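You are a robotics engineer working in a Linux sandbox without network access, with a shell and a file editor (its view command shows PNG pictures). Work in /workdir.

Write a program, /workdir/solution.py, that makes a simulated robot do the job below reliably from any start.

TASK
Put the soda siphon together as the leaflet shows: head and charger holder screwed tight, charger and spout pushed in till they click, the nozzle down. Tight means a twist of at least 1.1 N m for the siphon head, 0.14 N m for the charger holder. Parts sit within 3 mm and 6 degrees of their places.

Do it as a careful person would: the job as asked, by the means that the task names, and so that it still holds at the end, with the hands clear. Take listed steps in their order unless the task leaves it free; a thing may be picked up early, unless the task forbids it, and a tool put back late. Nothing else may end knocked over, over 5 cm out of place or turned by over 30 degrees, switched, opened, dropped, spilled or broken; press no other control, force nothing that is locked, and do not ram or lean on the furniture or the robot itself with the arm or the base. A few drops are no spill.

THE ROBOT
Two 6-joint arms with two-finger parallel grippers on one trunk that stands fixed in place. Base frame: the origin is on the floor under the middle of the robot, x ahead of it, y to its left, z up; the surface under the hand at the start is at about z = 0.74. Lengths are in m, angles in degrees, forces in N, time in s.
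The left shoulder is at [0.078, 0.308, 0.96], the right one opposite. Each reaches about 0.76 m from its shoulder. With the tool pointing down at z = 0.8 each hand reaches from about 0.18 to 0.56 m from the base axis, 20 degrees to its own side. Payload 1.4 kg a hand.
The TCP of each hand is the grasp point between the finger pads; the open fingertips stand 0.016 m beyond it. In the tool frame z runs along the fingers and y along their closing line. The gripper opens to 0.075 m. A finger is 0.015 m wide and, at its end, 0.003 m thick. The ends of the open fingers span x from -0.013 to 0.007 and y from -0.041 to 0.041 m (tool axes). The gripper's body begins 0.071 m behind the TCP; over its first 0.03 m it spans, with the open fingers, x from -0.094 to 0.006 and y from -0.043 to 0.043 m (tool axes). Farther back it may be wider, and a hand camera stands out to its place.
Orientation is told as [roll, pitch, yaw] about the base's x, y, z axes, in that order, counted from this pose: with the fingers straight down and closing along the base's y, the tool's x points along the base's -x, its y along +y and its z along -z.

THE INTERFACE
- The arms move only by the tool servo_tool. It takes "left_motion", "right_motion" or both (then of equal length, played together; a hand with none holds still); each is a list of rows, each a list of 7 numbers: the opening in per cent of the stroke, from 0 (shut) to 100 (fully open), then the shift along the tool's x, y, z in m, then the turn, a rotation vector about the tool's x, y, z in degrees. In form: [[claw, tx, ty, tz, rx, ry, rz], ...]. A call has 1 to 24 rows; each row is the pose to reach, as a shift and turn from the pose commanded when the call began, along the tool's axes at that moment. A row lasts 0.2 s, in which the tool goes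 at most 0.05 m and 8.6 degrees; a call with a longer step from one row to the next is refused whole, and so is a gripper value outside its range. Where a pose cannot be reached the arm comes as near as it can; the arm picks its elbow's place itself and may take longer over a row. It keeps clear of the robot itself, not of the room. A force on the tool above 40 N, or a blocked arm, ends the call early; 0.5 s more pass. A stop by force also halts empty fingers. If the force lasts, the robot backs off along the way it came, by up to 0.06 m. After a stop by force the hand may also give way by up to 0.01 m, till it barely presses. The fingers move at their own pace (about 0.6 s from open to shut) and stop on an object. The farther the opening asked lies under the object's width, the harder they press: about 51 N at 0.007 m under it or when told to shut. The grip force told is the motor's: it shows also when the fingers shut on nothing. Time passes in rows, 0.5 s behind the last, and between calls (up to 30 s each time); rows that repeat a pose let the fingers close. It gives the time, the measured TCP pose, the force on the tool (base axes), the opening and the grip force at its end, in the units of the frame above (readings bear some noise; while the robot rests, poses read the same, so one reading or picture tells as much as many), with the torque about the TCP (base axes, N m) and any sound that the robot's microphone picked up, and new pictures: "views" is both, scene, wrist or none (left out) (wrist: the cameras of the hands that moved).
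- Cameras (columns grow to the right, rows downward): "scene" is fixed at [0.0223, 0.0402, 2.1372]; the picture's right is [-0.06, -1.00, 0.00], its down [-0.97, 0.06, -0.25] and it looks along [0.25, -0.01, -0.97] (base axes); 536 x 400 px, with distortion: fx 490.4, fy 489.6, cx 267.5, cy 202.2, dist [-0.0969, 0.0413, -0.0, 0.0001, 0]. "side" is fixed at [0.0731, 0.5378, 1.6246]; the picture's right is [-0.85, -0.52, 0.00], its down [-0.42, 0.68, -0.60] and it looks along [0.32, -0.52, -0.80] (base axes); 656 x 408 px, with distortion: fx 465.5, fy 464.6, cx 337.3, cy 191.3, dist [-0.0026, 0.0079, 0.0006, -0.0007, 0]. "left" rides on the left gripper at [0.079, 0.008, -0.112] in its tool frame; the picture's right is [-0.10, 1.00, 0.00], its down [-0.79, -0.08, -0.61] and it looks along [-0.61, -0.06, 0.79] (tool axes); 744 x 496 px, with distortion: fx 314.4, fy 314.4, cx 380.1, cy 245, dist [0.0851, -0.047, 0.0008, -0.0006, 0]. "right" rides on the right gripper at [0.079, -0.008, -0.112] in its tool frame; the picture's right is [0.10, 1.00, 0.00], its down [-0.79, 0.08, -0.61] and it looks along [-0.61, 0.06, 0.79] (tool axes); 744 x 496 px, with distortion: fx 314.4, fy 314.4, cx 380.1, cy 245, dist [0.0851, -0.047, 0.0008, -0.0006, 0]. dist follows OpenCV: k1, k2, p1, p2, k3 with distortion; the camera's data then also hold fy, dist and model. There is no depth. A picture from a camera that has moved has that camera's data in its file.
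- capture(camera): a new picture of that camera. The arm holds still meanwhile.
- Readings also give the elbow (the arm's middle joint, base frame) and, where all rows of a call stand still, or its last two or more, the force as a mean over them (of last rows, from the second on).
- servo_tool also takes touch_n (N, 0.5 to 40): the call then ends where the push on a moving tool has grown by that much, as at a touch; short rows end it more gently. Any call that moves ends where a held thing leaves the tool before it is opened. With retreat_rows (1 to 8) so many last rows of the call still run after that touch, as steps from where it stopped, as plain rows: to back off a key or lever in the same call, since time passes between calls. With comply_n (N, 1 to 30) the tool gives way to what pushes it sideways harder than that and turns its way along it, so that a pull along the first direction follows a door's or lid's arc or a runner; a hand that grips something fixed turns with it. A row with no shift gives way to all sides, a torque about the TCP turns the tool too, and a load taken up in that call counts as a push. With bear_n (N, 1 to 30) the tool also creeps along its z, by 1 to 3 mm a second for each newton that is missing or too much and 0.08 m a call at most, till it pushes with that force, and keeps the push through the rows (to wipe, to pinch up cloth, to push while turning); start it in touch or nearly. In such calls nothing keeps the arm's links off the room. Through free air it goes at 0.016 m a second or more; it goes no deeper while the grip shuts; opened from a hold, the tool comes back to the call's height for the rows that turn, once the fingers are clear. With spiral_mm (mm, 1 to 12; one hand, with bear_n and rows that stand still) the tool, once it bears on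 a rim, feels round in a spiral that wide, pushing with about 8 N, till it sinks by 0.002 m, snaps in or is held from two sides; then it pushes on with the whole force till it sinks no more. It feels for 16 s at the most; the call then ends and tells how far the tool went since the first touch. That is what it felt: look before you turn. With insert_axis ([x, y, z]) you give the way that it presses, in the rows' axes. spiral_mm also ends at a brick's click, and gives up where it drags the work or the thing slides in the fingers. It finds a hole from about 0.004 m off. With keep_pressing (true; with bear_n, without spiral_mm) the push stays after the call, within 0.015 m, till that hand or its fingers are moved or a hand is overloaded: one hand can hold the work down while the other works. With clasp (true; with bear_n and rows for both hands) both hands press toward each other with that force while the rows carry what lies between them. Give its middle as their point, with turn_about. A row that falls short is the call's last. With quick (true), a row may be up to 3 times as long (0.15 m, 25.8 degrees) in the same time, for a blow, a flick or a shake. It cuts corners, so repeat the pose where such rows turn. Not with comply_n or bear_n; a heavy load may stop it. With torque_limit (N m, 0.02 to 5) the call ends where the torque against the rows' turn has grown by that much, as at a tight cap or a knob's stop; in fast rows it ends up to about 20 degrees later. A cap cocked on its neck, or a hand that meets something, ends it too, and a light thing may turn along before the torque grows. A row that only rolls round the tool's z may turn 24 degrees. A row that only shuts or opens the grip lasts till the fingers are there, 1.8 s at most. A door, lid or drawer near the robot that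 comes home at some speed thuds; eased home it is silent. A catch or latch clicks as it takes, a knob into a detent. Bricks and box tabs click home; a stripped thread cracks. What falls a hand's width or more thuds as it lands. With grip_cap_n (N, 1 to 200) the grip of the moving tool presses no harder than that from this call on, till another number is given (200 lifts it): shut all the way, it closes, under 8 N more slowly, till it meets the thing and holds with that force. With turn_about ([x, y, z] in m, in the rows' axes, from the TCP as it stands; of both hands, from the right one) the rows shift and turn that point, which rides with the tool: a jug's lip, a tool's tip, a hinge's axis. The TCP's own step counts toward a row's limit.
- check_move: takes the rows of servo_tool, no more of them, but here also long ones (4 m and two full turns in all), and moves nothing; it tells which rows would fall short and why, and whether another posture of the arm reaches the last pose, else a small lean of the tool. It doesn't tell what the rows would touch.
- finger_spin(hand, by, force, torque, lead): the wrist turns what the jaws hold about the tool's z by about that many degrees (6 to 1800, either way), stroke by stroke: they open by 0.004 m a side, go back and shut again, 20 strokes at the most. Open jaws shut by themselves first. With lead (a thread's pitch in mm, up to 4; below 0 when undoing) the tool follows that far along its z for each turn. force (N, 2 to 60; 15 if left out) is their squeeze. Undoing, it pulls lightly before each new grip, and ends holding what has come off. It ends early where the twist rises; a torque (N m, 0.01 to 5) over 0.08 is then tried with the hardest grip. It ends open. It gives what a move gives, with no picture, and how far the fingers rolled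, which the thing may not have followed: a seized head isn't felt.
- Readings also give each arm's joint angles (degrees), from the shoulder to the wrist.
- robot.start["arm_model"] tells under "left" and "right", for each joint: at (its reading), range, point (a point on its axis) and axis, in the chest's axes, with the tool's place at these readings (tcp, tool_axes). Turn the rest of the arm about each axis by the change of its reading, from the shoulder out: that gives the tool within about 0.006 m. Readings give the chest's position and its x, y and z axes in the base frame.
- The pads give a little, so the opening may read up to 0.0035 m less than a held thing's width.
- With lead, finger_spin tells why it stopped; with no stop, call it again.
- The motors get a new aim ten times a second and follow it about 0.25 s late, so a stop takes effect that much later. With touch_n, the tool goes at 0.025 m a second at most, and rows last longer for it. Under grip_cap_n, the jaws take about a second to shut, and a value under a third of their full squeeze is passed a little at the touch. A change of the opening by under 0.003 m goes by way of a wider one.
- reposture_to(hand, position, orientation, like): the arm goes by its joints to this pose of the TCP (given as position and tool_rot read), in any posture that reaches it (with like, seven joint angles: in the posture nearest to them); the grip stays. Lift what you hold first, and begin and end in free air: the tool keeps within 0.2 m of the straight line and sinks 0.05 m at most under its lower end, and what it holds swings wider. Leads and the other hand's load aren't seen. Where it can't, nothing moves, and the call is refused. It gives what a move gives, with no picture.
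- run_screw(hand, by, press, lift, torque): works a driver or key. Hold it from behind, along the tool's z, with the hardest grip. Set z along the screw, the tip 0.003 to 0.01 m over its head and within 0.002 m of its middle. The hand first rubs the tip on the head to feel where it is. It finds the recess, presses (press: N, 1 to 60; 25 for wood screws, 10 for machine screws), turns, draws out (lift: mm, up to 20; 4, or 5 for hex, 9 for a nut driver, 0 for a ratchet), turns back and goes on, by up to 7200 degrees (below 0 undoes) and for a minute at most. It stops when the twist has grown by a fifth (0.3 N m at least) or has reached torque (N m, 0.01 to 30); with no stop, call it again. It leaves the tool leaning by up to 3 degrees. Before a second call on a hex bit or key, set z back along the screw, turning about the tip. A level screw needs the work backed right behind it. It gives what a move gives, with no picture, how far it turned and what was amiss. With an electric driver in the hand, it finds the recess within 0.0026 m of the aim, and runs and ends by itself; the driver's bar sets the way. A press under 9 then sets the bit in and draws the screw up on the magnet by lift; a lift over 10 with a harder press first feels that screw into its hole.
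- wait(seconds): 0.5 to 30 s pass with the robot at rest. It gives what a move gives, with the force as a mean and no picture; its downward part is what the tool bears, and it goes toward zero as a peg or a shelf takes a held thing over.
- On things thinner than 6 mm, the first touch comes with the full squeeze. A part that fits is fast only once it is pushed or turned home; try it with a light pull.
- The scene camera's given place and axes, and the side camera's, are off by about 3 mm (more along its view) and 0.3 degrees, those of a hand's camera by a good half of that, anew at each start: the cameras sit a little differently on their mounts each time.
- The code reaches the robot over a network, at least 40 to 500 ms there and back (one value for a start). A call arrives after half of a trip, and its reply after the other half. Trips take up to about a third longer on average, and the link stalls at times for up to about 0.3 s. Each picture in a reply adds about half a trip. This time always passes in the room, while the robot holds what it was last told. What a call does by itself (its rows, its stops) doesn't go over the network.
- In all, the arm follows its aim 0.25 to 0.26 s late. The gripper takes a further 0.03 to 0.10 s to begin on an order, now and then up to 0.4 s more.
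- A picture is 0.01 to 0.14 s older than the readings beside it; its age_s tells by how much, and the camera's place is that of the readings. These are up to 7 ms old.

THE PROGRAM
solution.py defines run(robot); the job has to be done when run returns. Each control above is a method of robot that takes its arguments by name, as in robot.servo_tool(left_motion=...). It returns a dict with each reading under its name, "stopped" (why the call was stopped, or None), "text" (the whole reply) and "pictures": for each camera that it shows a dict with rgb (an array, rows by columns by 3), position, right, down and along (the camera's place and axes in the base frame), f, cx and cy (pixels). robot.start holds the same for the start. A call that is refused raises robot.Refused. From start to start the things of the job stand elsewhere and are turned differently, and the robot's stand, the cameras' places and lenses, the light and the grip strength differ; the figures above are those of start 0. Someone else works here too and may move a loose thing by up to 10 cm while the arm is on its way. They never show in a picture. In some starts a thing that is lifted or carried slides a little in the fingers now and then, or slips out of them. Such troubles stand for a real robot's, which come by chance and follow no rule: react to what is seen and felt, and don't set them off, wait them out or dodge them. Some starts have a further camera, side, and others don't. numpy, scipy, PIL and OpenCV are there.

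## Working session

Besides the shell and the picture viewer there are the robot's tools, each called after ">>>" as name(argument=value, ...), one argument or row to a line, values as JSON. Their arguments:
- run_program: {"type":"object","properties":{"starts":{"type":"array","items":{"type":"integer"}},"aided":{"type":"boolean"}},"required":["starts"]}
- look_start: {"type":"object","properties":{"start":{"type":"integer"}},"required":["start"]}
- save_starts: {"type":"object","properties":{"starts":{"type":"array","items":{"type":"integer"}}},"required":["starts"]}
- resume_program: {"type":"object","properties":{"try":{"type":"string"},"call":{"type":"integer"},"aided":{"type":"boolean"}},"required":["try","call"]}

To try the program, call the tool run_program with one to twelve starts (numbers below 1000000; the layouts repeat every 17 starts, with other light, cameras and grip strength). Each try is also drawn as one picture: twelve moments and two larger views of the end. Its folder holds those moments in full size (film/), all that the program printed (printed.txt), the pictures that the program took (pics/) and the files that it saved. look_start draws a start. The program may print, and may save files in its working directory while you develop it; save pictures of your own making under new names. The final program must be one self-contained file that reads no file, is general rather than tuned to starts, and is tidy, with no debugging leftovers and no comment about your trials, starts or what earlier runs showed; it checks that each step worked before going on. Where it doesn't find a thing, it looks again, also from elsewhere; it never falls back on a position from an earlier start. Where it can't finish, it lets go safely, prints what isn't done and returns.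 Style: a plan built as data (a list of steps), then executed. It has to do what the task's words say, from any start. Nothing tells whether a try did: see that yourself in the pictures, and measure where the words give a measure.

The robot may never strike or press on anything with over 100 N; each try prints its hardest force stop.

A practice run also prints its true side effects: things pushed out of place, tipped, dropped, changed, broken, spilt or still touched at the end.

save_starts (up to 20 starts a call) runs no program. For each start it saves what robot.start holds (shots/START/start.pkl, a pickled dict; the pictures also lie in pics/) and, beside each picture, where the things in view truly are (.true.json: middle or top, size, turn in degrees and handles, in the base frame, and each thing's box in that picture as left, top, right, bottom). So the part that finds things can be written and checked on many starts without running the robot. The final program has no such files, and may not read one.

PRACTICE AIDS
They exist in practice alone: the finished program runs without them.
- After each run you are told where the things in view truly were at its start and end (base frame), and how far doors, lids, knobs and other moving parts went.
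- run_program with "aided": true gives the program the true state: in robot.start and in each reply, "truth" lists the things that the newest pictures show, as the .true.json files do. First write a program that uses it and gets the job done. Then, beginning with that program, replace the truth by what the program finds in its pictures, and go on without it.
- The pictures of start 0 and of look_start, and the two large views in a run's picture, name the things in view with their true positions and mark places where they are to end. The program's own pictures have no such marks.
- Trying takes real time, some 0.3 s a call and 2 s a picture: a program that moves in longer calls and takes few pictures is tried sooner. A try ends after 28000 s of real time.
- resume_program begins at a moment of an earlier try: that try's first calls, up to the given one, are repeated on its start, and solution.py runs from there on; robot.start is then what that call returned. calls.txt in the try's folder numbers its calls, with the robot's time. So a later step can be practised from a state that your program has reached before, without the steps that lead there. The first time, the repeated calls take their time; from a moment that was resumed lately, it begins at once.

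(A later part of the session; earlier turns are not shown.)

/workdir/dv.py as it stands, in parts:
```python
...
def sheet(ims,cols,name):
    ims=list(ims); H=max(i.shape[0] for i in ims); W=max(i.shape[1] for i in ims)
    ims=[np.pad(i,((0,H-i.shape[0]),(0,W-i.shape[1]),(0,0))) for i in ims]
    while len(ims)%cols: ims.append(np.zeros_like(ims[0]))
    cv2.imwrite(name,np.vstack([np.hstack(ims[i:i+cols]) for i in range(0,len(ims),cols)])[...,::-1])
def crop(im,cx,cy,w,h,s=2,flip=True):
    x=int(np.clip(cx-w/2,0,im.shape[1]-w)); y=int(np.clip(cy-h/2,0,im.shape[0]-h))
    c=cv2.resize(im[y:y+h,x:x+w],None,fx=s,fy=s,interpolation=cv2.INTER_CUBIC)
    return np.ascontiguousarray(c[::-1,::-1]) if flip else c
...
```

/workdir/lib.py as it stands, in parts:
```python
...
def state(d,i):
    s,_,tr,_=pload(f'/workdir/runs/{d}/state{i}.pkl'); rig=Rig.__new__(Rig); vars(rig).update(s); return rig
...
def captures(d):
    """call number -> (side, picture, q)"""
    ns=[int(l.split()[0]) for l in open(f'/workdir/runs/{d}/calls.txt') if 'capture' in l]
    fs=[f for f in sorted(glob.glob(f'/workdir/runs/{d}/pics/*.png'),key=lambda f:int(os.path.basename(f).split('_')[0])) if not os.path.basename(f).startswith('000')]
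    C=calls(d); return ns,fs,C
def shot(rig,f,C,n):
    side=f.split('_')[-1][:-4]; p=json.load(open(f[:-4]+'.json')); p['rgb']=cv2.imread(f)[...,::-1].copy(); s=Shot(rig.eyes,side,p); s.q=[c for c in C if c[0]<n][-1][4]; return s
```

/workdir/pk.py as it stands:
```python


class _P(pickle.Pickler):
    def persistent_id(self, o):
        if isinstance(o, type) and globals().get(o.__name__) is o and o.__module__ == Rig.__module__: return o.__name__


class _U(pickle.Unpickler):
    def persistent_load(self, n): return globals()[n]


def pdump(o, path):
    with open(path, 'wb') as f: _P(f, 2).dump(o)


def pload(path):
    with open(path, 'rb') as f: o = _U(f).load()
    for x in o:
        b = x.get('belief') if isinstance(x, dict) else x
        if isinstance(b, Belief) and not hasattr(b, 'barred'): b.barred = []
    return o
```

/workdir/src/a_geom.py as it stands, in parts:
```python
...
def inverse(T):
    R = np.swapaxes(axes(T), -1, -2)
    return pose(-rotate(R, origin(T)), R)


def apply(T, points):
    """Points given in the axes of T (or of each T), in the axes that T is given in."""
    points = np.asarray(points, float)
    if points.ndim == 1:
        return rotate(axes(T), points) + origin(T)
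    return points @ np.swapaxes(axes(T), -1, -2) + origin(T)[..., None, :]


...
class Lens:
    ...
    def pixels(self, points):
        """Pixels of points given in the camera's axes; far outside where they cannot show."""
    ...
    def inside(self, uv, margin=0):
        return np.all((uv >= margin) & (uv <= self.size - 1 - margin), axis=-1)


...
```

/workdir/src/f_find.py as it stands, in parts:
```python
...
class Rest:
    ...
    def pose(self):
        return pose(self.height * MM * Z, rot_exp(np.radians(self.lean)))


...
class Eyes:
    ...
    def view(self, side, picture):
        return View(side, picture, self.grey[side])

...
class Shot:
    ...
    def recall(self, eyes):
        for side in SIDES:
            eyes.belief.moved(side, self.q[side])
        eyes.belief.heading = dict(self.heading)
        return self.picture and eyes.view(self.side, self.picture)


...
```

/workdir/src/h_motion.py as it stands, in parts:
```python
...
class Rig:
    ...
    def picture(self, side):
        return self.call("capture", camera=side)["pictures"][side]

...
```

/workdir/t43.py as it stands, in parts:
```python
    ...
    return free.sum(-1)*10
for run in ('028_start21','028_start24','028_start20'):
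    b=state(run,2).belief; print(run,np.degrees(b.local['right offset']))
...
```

```bash
cd /workdir; cat > t45.py <<'EOF'
from lib import *
d='028_start20'; ns,fs,C=captures(d); rig=state(d,'6_211'); b=rig.belief; rig.widths['right']=0; ims=[]
for n,f in zip(ns,fs):
    if 212<n<234:
        v=shot(rig,f,C,n); view=v.recall(rig.eyes); uv=view.lens.pixels(apply(inverse(b.pose(view.camera)),np.array([[.343,-.305,.777]])))[0]
        if view.lens.inside(uv[None])[0]:
            im=crop(v.picture['rgb'],*uv,150,150,2,False); cv2.putText(im,str(n),(5,15),0,.5,(255,0,0)); ims.append(im)
sheet(ims,4,'v.png')
EOF
python3 t45.py
```

```text
(no output)
```

View /workdir/v.png

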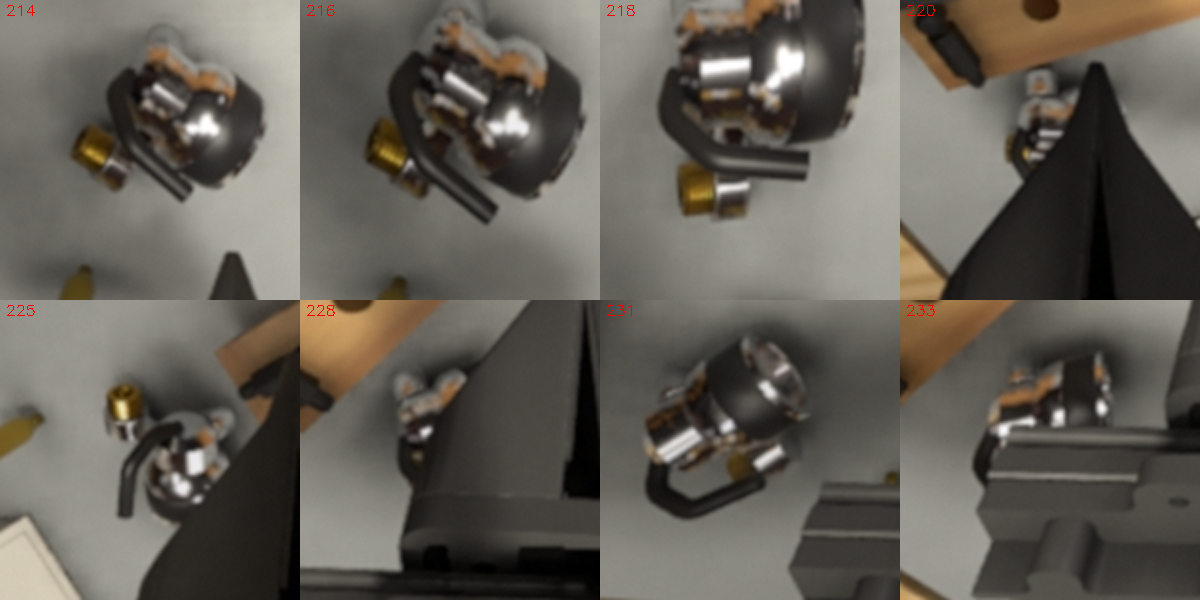

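```bash
cd /workdir; wc -l src/*.py; cat src/j_job.py
```

```text
   331 src/a_geom.py
    64 src/b_shapes.py
    84 src/c_arm.py
   190 src/d_belief.py
   259 src/e_vision.py
   276 src/f_find.py
   143 src/g_space.py
   231 src/h_motion.py
   363 src/i_plan.py
   524 src/j_job.py
    42 src/k_main.py
  2507 total


# ---------------------------------------------------------------- looking round

SURVEY = [(0.25, 0.32, 0, 0), (0.38, 0.33, 12, 0), (0.38, 0.17, 15, 30), (0.26, 0.13, 0, 10)]
RESTLESS = spread((0.25, 0.25, 0.02), (0.02, 0.02, 0.1))
PUSHED = spread((2.5, 2.5, 0.1), (0.1, 0.1, 2))
SLIPPED = spread(1.2, (2, 5, 2))


def park(rig, side):
    """A hand goes out of the way, unless it holds the siphon."""
    goal = rig.belief.posture(side, PARKED[side])[0]
    if (side not in rig.grips or rig.belief.load(side)) and effort(rig.belief.q[side], goal) > 8:
        rig.travel(side, goal)


def survey(rig):
    """Both hands photograph the table in turn."""
    belief, shots = rig.belief, []
    for side in sorted(SIDES, key=lambda s: -abs(belief.pose(s)[1, 3])):
        park(rig, side)
    for side in SIDES:
        for x, y, tilt, yaw in SURVEY:
            tool = pose((x, y * OUTWARD[side], 0.99), tool_turns([tilt], [-yaw * OUTWARD[side]])[0])
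            rig.travel(side, belief.posture(side, tool)[0])
            shots.append(Shot(rig.eyes, side, rig.picture(side)))
        park(rig, side)
    read_survey(rig.eyes, shots)
    middle = pose(origin(belief.pose("leaflet")) - 0.18 * X)
    rig.missing = {name: (middle, {}) for name in MARKS if name not in belief.local}


def look(rig, side, *sought):
    """Takes a picture and brings the belief up to date. Tells of each thing whether it is seen, or None if unsure."""
    belief = rig.belief
    view = rig.eyes.view(side, rig.picture(side))
    for thing in belief.things():
        if belief.parent[thing] is None and thing != "leaflet":
            belief.loosen(thing, RESTLESS)
    rig.eyes.track_fingers(view)
    return rig.eyes.track_all(view, sought)


def on_its_seat(rig, name, last):
    """Whether a lost part that was last over its seat now sits there."""
    belief, part = rig.belief, PARTS.get(name)
    if part is None or part.base not in belief.local or belief.root(part.base) != "foot":
        return False
    off = inverse(belief.pose(part.base) @ part.seat) @ last
    if norm(cross(origin(off), np.array(part.way))) > 0.03:
        return False
    belief.put(name, part.seat @ spins(yaw_of(off)), spread((1, 1, 3), (2, 2, 8)), part.base)
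    for side in (side for side in (WORKER, HELPER) if side not in rig.grips):
        q = viewpoint(rig, side, apply(belief.pose(name), SHAPES[name].centre)[None], subject=belief.stack(name))
        if q is not None:
            rig.travel(side, q)
            if look(rig, side, name)[name]:
                return True
    belief.forget(name)
    return False


def search(rig, name, last):
    """Looks for a thing on the table from one place after another, first where it last was."""
    belief, shots = rig.belief, []
    hold(rig, None)
    for side in SIDES:
        rise(rig, side)
    middle = origin(belief.pose("leaflet")) - 0.18 * X
    places = [middle + (x, y, 0) for x in (-0.1, 0.08) for y in np.arange(-0.3, 0.31, 0.12)]
    for place in [np.r_[last[:2], TABLE]] + sorted(places, key=lambda p: norm(p - last)):
        points = place + np.array(box((-0.04, 0.04), (-0.04, 0.04), (0.02,)))
        side = max(SIDES, key=lambda s: place[1] * OUTWARD[s] - 0.3 * (s in rig.grips))
        park(rig, OTHER[side])
        q = viewpoint(rig, side, points, distances=(0.33, 0.4), tilts=(8, 22, 35))
        if q is not None:
            rig.travel(side, q)
            shots.append(Shot(rig.eyes, side, rig.picture(side)))
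            rig.eyes.track_all(shots[-1].recall(rig.eyes))
            if len(shots) > 1 and find_in_shots(rig.eyes, shots[:-4:-1], name):
                return True
    return False


def find_all(rig):
    """Finds what is lost, and what has not shown where it should."""
    belief = rig.belief
    for name in [name for name in belief.things() if belief.parent[name] is None]:
        if all(rig.eyes.misses[other] > 1 for other in belief.stack(name)[:2]):
            rig.lose(name)
    for name in (name for name in MARKS if name in rig.missing):
        last, borne = rig.missing[name]
        if not (on_its_seat(rig, name, last) or search(rig, name, apply(last, SHAPES[name].centre))):
            raise Trouble(f"the {name} is nowhere to be seen")
        del rig.missing[name]
        for other, (local, parent) in borne.items():
            belief.local[name] = belief.local[name] @ spins(yaw_of(last) - yaw_of(belief.pose(name)))
            belief.put(other, local, spread(0.7, (1, 1, 8)), parent)


def rise(rig, side):
    """A low hand goes straight up, as far as there is room."""
    hand, room = rig.belief.pose(side), Room(rig.belief, rig.widths, side)
    goals = rig.belief.eased(side, shifted(hand, np.arange(0.03, 0.97 - hand[2, 3], 0.03)[:, None] * Z))
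    if len(goals):
        free = np.isfinite(np.cumsum(rate(room, goals[:, None])))
        if free.any():
            rig.go(side, goals[free][-1])


# ---------------------------------------------------------------- taking and putting

def grasp(rig, side, name, grip, taken):
    """Brings the open hand to a part, watching it, and shuts the fingers on it."""
    belief = rig.belief
    tool = lambda back: backed(belief.pose(name) @ taken, back)
    rig.claw[side] = grip.opening() / STROKE * 100
    rig.travel(side, belief.posture(side, belief.eased(side, tool(STAND_OFF)))[0])
    belief.loosen(belief.root(name), PUSHED)
    for back, pace in ((0.012, 0.35), (0, 0.2)):
        expected, seen = origin(tool(0)), look(rig, side, name)[name]
        if seen is False or (back and not seen):
            back_off(rig, side)
            if belief.parent[name] is None:
                rig.lose(name)
            raise Trouble(f"the {name} is not where it was")
        if norm(origin(tool(0)) - expected) > 0.02:
            raise Trouble(f"the {name} has moved")
        rig.go(side, belief.eased(side, tool(back)) if back else tool(0), pace)
    rig.trim(side, tool(0), 1.2, tries=3)
    if norm(rig.miss(side, tool(0))[0]) > 6:
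        back_off(rig, side)
        raise Trouble(f"the hand does not get to the {name}")
    rig.grip(side, 0)
    if not -5 < rig.widths[side] / MM - grip.width < 3.5:
        let_go(rig, side, grip.opening())
        raise Trouble(f"the fingers did not close on the {name}")
    rig.grips[side] = grip


def back_off(rig, side):
    hand = rig.belief.pose(side)
    for goal in (rig.belief.eased(side, backed(hand, 0.04)), shifted(hand, 0.04 * Z)):
        if rig.belief.posture(side, goal)[1] > 0:
            return rig.go(side, goal, 0.3)


def let_go(rig, side, width):
    rig.grips.pop(side, None)
    rig.grip(side, width)
    back_off(rig, side)


def hold(rig, grip):
    """The helping hand steadies the siphon with this grip; with None it lets go."""
    belief = rig.belief
    if rig.grips.get(HELPER) is grip or belief.load(HELPER):
        return
    if HELPER in rig.grips:
        let_go(rig, HELPER, rig.grips[HELPER].opening())
    if grip:
        cost, taken = choose_hold(rig, grip)
        if not np.isfinite(cost):
            raise Trouble("the helping hand cannot get at the siphon")
        park(rig, WORKER)
        grasp(rig, HELPER, "bottle", grip, taken)
        rig.steady = belief.q[HELPER]
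    belief.loosen("foot", PUSHED)
    belief.loosen("bottle", spread((0.5, 0.5, 0.1), 0.7))
    look(rig, HELPER)


def take(rig, name, choice, lift=LIFT):
    """Lifts a part."""
    belief, side, grip = rig.belief, choice.side, choice.grip
    if not np.isfinite(choice.cost):
        raise Trouble(f"no hand can take the {name} to its place")
    park(rig, OTHER[side])
    belief.local[name] = belief.local[name] @ choice.spin
    grasp(rig, side, name, grip, choice.grasp)
    lift, middle = lift + bool(belief.parent[name]) * PARTS[name].entry * MM, apply(choice.grasp, grip.middle())
    belief.attach(name, side)
    belief.loosen(name, spread((0.7, 3, 0.5), (2, 1, 2)), middle)
    belief.tie(name, side, middle, (0, 0, 0), [1], 0.3)
    rig.go(side, shifted(belief.pose(side), lift * Z), pace=0.3)
    check_hold(rig, side)


def check_hold(rig, side):
    """Sees how the part lies in the fingers now."""
    belief, name = rig.belief, rig.belief.load(side)
    belief.loosen(name, SLIPPED, apply(inverse(belief.local[name]), rig.grips[side].middle()))
    look(rig, side, name)


def rate_held(rig, side, goals, entry):
    name = rig.belief.load(side)
    return rate_placings(rig, side, name, rig.grips[side], inverse(rig.belief.local[name])[None], goals, entry)[0]


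def hover(rig, side, frame, seats, entry):
    """Carries a held part to just before the best of its seats; returns the tool's pose as a function of the way left."""
    belief, name = rig.belief, rig.belief.load(side)
    cost = rate_held(rig, side, belief.pose(frame) @ seats, entry)
    if not np.isfinite(cost.min()):
        raise Trouble(f"the {name} cannot be put down as it is held")
    chosen = seats[cost.argmin()]
    out = -np.array(PARTS[name].way) if entry else axes(chosen).T @ Z
    tool = lambda left: belief.pose(frame) @ chosen @ pose(out * left * MM) @ inverse(belief.local[name])
    hovers = np.array([tool(entry + HOVER / MM + more) for more in (20, 10, 0)])
    cost = rate(Room(belief, rig.widths, side), hovers[:, None]) + (0, 2, 4)
    rig.travel(side, belief.posture(side, hovers[cost.argmin() if np.isfinite(cost.min()) else -1])[0])
    if frame:
        belief.loosen(belief.root(frame), PUSHED)
    check_hold(rig, side)
    return tool


def lower(rig, side, tool):
    """Lowers a held part till it stands, and lets it go."""
    belief, name = rig.belief, rig.belief.load(side)
    rig.go(side, tool(4), pace=0.3)
    rig.go(side, tool(-1), pace=0.15, free=False)
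    belief.attach(name, None)
    let_go(rig, side, (rig.grips[side].width + 12) * MM)
    belief.loosen(name, spread(2, 3))


def set_down(rig, side, goals):
    """Puts a held part on the table."""
    belief, name = rig.belief, rig.belief.load(side)
    lower(rig, side, hover(rig, side, None, goals, 0))
    if goals[0][2, 2] > 0.99:
        belief.tie(name, None, (0, 0, 0), (0, 0, TABLE), [2], 0.1, (Z, Z), 0.1)
    if look(rig, side, name)[name] is False:
        rig.lose(name)
        raise Trouble(f"the {name} did not stay where it was put")


def move(rig, name, goals):
    """Puts a part elsewhere on the table."""
    choice = choose(rig, name, goals)
    take(rig, name, choice)
    set_down(rig, choice.side, goals)


def swing(rig, name, onward):
    """Turns the spout about its nozzle, which stays in the block, to where it can be taken to its seat."""
    belief, angles = rig.belief, np.arange(-105, 106, 15)
    cost = rate_places(rig, name, swung(belief.pose(name), angles)[:, None], wanted_grasps(rig, name, onward))
    angle = angles[(cost + np.abs(angles) / 45).argmin()]
    if not np.isfinite(cost.min()):
        raise Trouble(f"no hand can take the {name} to its place")
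    choice = choose(rig, name, swung(belief.pose(name), [angle]))
    take(rig, name, choice, lift=0.005)
    arc = swung(belief.pose(name), np.linspace(0, angle, 8)[1:]) @ inverse(belief.local[name])
    rig.follow(choice.side, belief.posture(choice.side, arc)[0], 0.3, free=False)
    height = origin(arc[-1] @ belief.local[name])[2] - TABLE - origin(IN_BLOCK[0])[2]
    lower(rig, choice.side, lambda left: shifted(arc[-1], (left * MM - height) * Z))


# ---------------------------------------------------------------- fitting

def doubt_across(belief, name):
    """The covariance of a part's leading end against its base, across its way and in the room's axes."""
    part = PARTS[name]
    way = rotate(axes(part.seat), part.way)
    across = axes(belief.pose(part.base)) @ (np.eye(3) - np.outer(way, way))
    return across @ belief.doubt(name, part.base) @ across.T


def watch(rig, side, name, later):
    """A free hand goes where its camera shows best how a part meets its base."""
    belief = rig.belief
    if side in rig.grips:
        return
    points = np.array([origin(belief.pose(name)), apply(belief.pose(name), SHAPES[name].centre)])
    doubt = doubt_across(belief, name)
    q = viewpoint(rig, side, points, doubt * (3 * MM) ** 2 / np.trace(doubt), belief.stack(PARTS[name].base), later)
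    if q is not None:
        rig.claw[side] = 100.0
        rig.travel(side, q)
        look(rig, side)


def astray(rig, side, name):
    """Both hands look at a held part and its base; True if the siphon should show but does not."""
    mark = "bottle" if "bottle" in rig.belief.stack("foot") else "foot"
    seen = [look(rig, side, name, mark)[mark], look(rig, OTHER[side], mark)[mark]]
    return False in seen and True not in seen


def line_up(rig, side, name, tool):
    """Moves and looks until it is sure where the part's leading end is before its seat."""
    belief, part, other = rig.belief, PARTS[name], OTHER[side]
    later = belief.posture(side, np.array([tool(part.entry), tool(part.entry / 2), tool(0)]))[0]
    sure = (0.35 + part.play / 3.5) * MM
    watch(rig, other, name, later)
    for slack in (1, 1.3, 1.7, 2.5, 3):
        rig.go(side, tool(part.entry + 5), pace=0.2)
        if astray(rig, side, name):
            raise Trouble(f"the {part.base} is not where it was")
        if np.linalg.eigvalsh(doubt_across(belief, name))[-1] > (slack * sure) ** 2:
            watch(rig, other, name, later)
        elif norm(rig.miss(side, tool(part.entry + 5), origin(belief.local[name]))[0]) < 4 * slack:
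            return
    raise Trouble(f"the {name} does not line up with its place")


def push(rig, side, name, goal):
    """Leads a held part along its way to a goal. Where it meets a rim, it feels round for the way in."""
    belief = rig.belief
    way, share = rotate(axes(belief.pose(name)), PARTS[name].way), np.r_[1:25, 0] / 24
    spiral = rotate(turn(way, 1080 * share), unit(cross(way, X - Y + Z))) * share[:, None]
    for path in [rig.line(side, goal, 0.004)] + [belief.posture(side, shifted(goal, spiral * mm * MM))[0] for mm in (4, 7)]:
        rig.follow(side, path, free=False)
        if rig.miss(side, goal, origin(belief.local[name]))[0] @ way > -5.2 or "snap" in rig.heard:
            return
    raise Trouble(f"the {name} does not go in")


def enter(rig, side, name, tool):
    """Leads the part home past its rims, seeing on the way that it does go in."""
    belief, part = rig.belief, PARTS[name]
    way = rotate(axes(belief.pose(name)), part.way)
    for rim in (part.entry, *part.rims):
        left = max(rim - 8, part.over)
        rig.trim(side, tool(rim + 4), max(part.play / 4, 0.55), origin(belief.local[name]), way)
        push(rig, side, name, tool(left))
        if "snap" not in rig.heard and rim == part.entry:
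            belief.loosen(name, SLIPPED / 9, apply(inverse(belief.local[name]), rig.grips[side].middle()))
            look(rig, side, name)
            look(rig, OTHER[side])
            off = apply(inverse(belief.pose(part.base) @ part.seat), origin(belief.pose(name))) / MM
            if -off @ part.way > left + 6 or norm(cross(off, np.array(part.way))) > part.play + 2.5:
                raise Trouble(f"the {name} misses its place")
    if not part.snaps and left > part.over:
        push(rig, side, name, tool(part.over))


def press_home(rig, side, name):
    """Pushes harder and harder until the part clicks, while the other hand pushes back."""
    belief, other = rig.belief, OTHER[side]
    way, at = rotate(axes(belief.pose(name)), PARTS[name].way), origin(belief.pose(name))
    slack = {hand: rig.drives[hand].command for hand in SIDES}
    for push in np.arange(3, 19, 3)[:, None] * way:
        clicked = "snap" in rig.heard
        back = rig.strain(other, -push, at) + rig.strain(other, push * Z, origin(belief.pose("bottle")))
        if not rig.ramp({side: slack[side] + rig.strain(side, push, at), other: slack[other] + back}) or clicked:
            break
    rig.ramp({side: belief.q[side] + rig.drives[side].trail[:, 0], other: slack[other]})
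    if "snap" not in rig.heard:
        raise Trouble(f"the {name} does not click")


def settle(belief, name, rows=(0, 1, 2)):
    """The part is known to sit on its base."""
    part = PARTS[name]
    mouth = -np.array(part.way) * part.entry * MM
    belief.tie(name, part.base, mouth, apply(part.seat, mouth), list(rows), 0.7, (Z, Z), 1.0)


def insert(rig, side, name):
    """Puts a held part on its base, and sees that it sits there."""
    belief, part = rig.belief, PARTS[name]
    tool = hover(rig, side, part.base, part.seats(), part.entry)
    try:
        line_up(rig, side, name, tool)
        rig.heard = ""
        enter(rig, side, name, tool)
        if part.snaps:
            press_home(rig, side, name)
    except Trouble:
        if belief.load(side):
            rig.go(side, tool(part.entry + HOVER / MM), pace=0.2)
            belief.loosen("foot", PUSHED)
            if astray(rig, side, name):
                rig.lose("foot")
        raise
    belief.attach(name, part.base)
    let_go(rig, side, (rig.grips[side].width + 12) * MM)
    belief.local[name] = belief.local[name] @ pose(np.array(part.way) * max(part.over, 0) * 0.7 * MM)
    belief.loosen(name, spread((0.7, 0.7, 2 + part.over / 3), 2), -np.array(part.way) * part.entry * MM)
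    if not part.snaps:
        if not any([look(rig, hand, name)[name] for hand in (side, OTHER[side])]):
            rig.lose(name)
        if not seated(belief, name):
            raise Trouble(f"the {name} does not sit in its place")
    settle(belief, name)


# ---------------------------------------------------------------- screwing

def wind(rig, name, thread, degrees):
    """Turns a gripped part clockwise along its thread until it is tight, or by so many degrees.
    Returns how far it went before it began to bind, and the greatest twist."""
    belief, drive, sense = rig.belief, rig.drives[WORKER], np.sign(degrees)
    hand, axis = belief.pose(WORKER), pose(origin(belief.pose(name)))

    def postures(angles):
        screw = pose(-np.outer(2 + thread.pitch * angles / 360, Z) * MM, turn(Z, -sense * angles))
        return belief.posture(WORKER, axis @ screw @ inverse(axis) @ hand)[0]

    aim, went, careful, twists = 0.0, 0.0, 0, [0.0]
    while aim < abs(degrees) and max(twists) < thread.aim and np.sum(np.array(twists) > thread.enough) < 5:
        last, aim = aim, min(aim + (thread.step if careful else 50), abs(degrees))
        if careful:
            done = rig.ramp({WORKER: drive.command + np.diff(postures(np.array([last, aim])), axis=0)[0]})
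        else:
            done = rig.follow(WORKER, postures(np.linspace(last, aim, 6)[1:]), 0.6, free=False,
                              torque_limit=thread.snug + 0.04)
        if "out of reach" in rig.reply["text"]:
            degrees = 0
        turned = (40 - sense * np.degrees(angle_about(Z, hand[:3, 1], belief.pose(WORKER)[:3, 1]))) % 360 - 40
        twists.append(rig.reply[WORKER + "_ft_torque"][2] - drive.trail[5, 1] * STIFFNESS[5])
        careful = 3 if not done or twists[-1] > thread.snug else max(careful - 1, 0)
        aim = aim if done else max(turned, last + 1)
        went = turned if max(twists[:-1]) < 0.5 else went
    return sense * went, max(twists)


def stroke(rig, name, thread, wanted):
    """Takes hold of a part on its thread, turns it and lets go; returns the greatest twist."""
    belief = rig.belief
    taken, degrees = choose_stroke(rig, name, thread.grip, wanted)
    grasp(rig, WORKER, name, thread.grip, taken)
    turned, twist = wind(rig, name, thread, degrees)
    rig.relax(WORKER)
    sunk = min(thread.pitch * turned / 360, max(off_seat(belief, name)[0] + thread.travel, 0))
    belief.local[name] = belief.local[name] @ seat(0, 0, -sunk, -turned)
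    belief.loosen(name, spread((0.3, 0.3, 0.7), (0.5, 0.5, 4 + 6 * twist)))
    belief.loosen("foot", PUSHED)
    settle(belief, name, (0, 1))
    let_go(rig, WORKER, thread.grip.opening())
    look(rig, WORKER, name)
    return twist


# ---------------------------------------------------------------- the steps

def place_foot(rig):
    """Clears a spot that both hands reach well, and stands the foot on it."""
    belief = rig.belief
    rig.spot, in_the_way = choose_spot(belief)
    for name in in_the_way:
        move(rig, name, free_place(rig, name))
    if norm(rig.spot - origin(belief.pose("foot"))) > 0.008:
        move(rig, "foot", pose(rig.spot) @ SPINS)
    if norm(rig.spot - origin(belief.pose("foot"))) > 0.012:
        raise Trouble("the foot is not on its spot")


def fit(rig, name):
    """Brings a part to its seat, by way of another place on the table if no one grasp will do."""
    belief, part = rig.belief, PARTS[name]
    sides = (WORKER,) if part.hold else SIDES
    seats = lambda: belief.pose(part.base) @ part.seats()
    best = lambda: choose(rig, name, seats(), part.entry, sides)
    if belief.stack("foot") == ["foot"] and norm(rig.spot - origin(belief.pose("foot"))) > 0.025:
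        tidy_up(rig)
        place_foot(rig)
    if belief.parent[name] in SIDES and not np.isfinite(rate_held(rig, belief.parent[name], seats(), part.entry).min()):
        set_down(rig, belief.parent[name], free_place(rig, name, sides))
    if belief.parent[name] not in SIDES:
        if seated(belief, name) and not part.snaps:
            return
        hold(rig, part.hold)
        if (choice := best()).cost > 25 and part.hold:
            hold(rig, None)
            choice = best()
        if choice.cost > 25:
            if name == "spout" and belief.pose(name)[2, 2] > 0.9:
                swing(rig, name, sides)
            else:
                move(rig, name, free_place(rig, name, sides))
            choice = best()
        take(rig, name, choice)
    hold(rig, part.hold)
    insert(rig, belief.parent[name], name)


def screw(rig, name):
    """Turns a part, stroke by stroke, until it is tight and all the way down."""
    thread = THREADS[name]
    hold(rig, thread.hold)
    if not any(stroke(rig, name, thread, 360) >= thread.enough for _ in range(14)):
        raise Trouble(f"the {name} does not get tight")
    look(rig, HELPER)
    if not seated(rig.belief, name, thread.travel):
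        raise Trouble(f"the {name} binds before it is down")


def swivel(rig):
    """Turns the whole siphon until its lever points to the helping hand, which then can hold it by the collar."""
    belief = rig.belief
    hold(rig, None)
    park(rig, HELPER)
    along = (belief.pose("bottle") @ choose_hold(rig, COLLAR, without=["head"])[1])[:3, 2]
    yaw = np.clip(np.degrees(np.arctan2(along[0], -along[1])), -55, -25)
    for _ in range(4):
        by = (yaw_of(belief.pose("head")) - yaw + 180) % 360 - 180
        if abs(by) < 7:
            return
        stroke(rig, "head", dataclasses.replace(THREADS["head"], pitch=0), by)
    raise Trouble("the siphon does not turn")


def stand_clear(rig):
    hold(rig, None)
    for side in SIDES:
        park(rig, side)


def tidy_up(rig, keep=()):
    """After a mishap: what is lost is looked for, and the hands give up what the step does not need."""
    belief = rig.belief
    if WORKER in rig.grips and not belief.load(WORKER):
        rig.relax(WORKER)
        let_go(rig, WORKER, rig.grips[WORKER].opening())
    find_all(rig)
    for side in SIDES:
        if belief.load(side) and belief.load(side) not in keep:
            set_down(rig, side, free_place(rig, belief.load(side)))
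```

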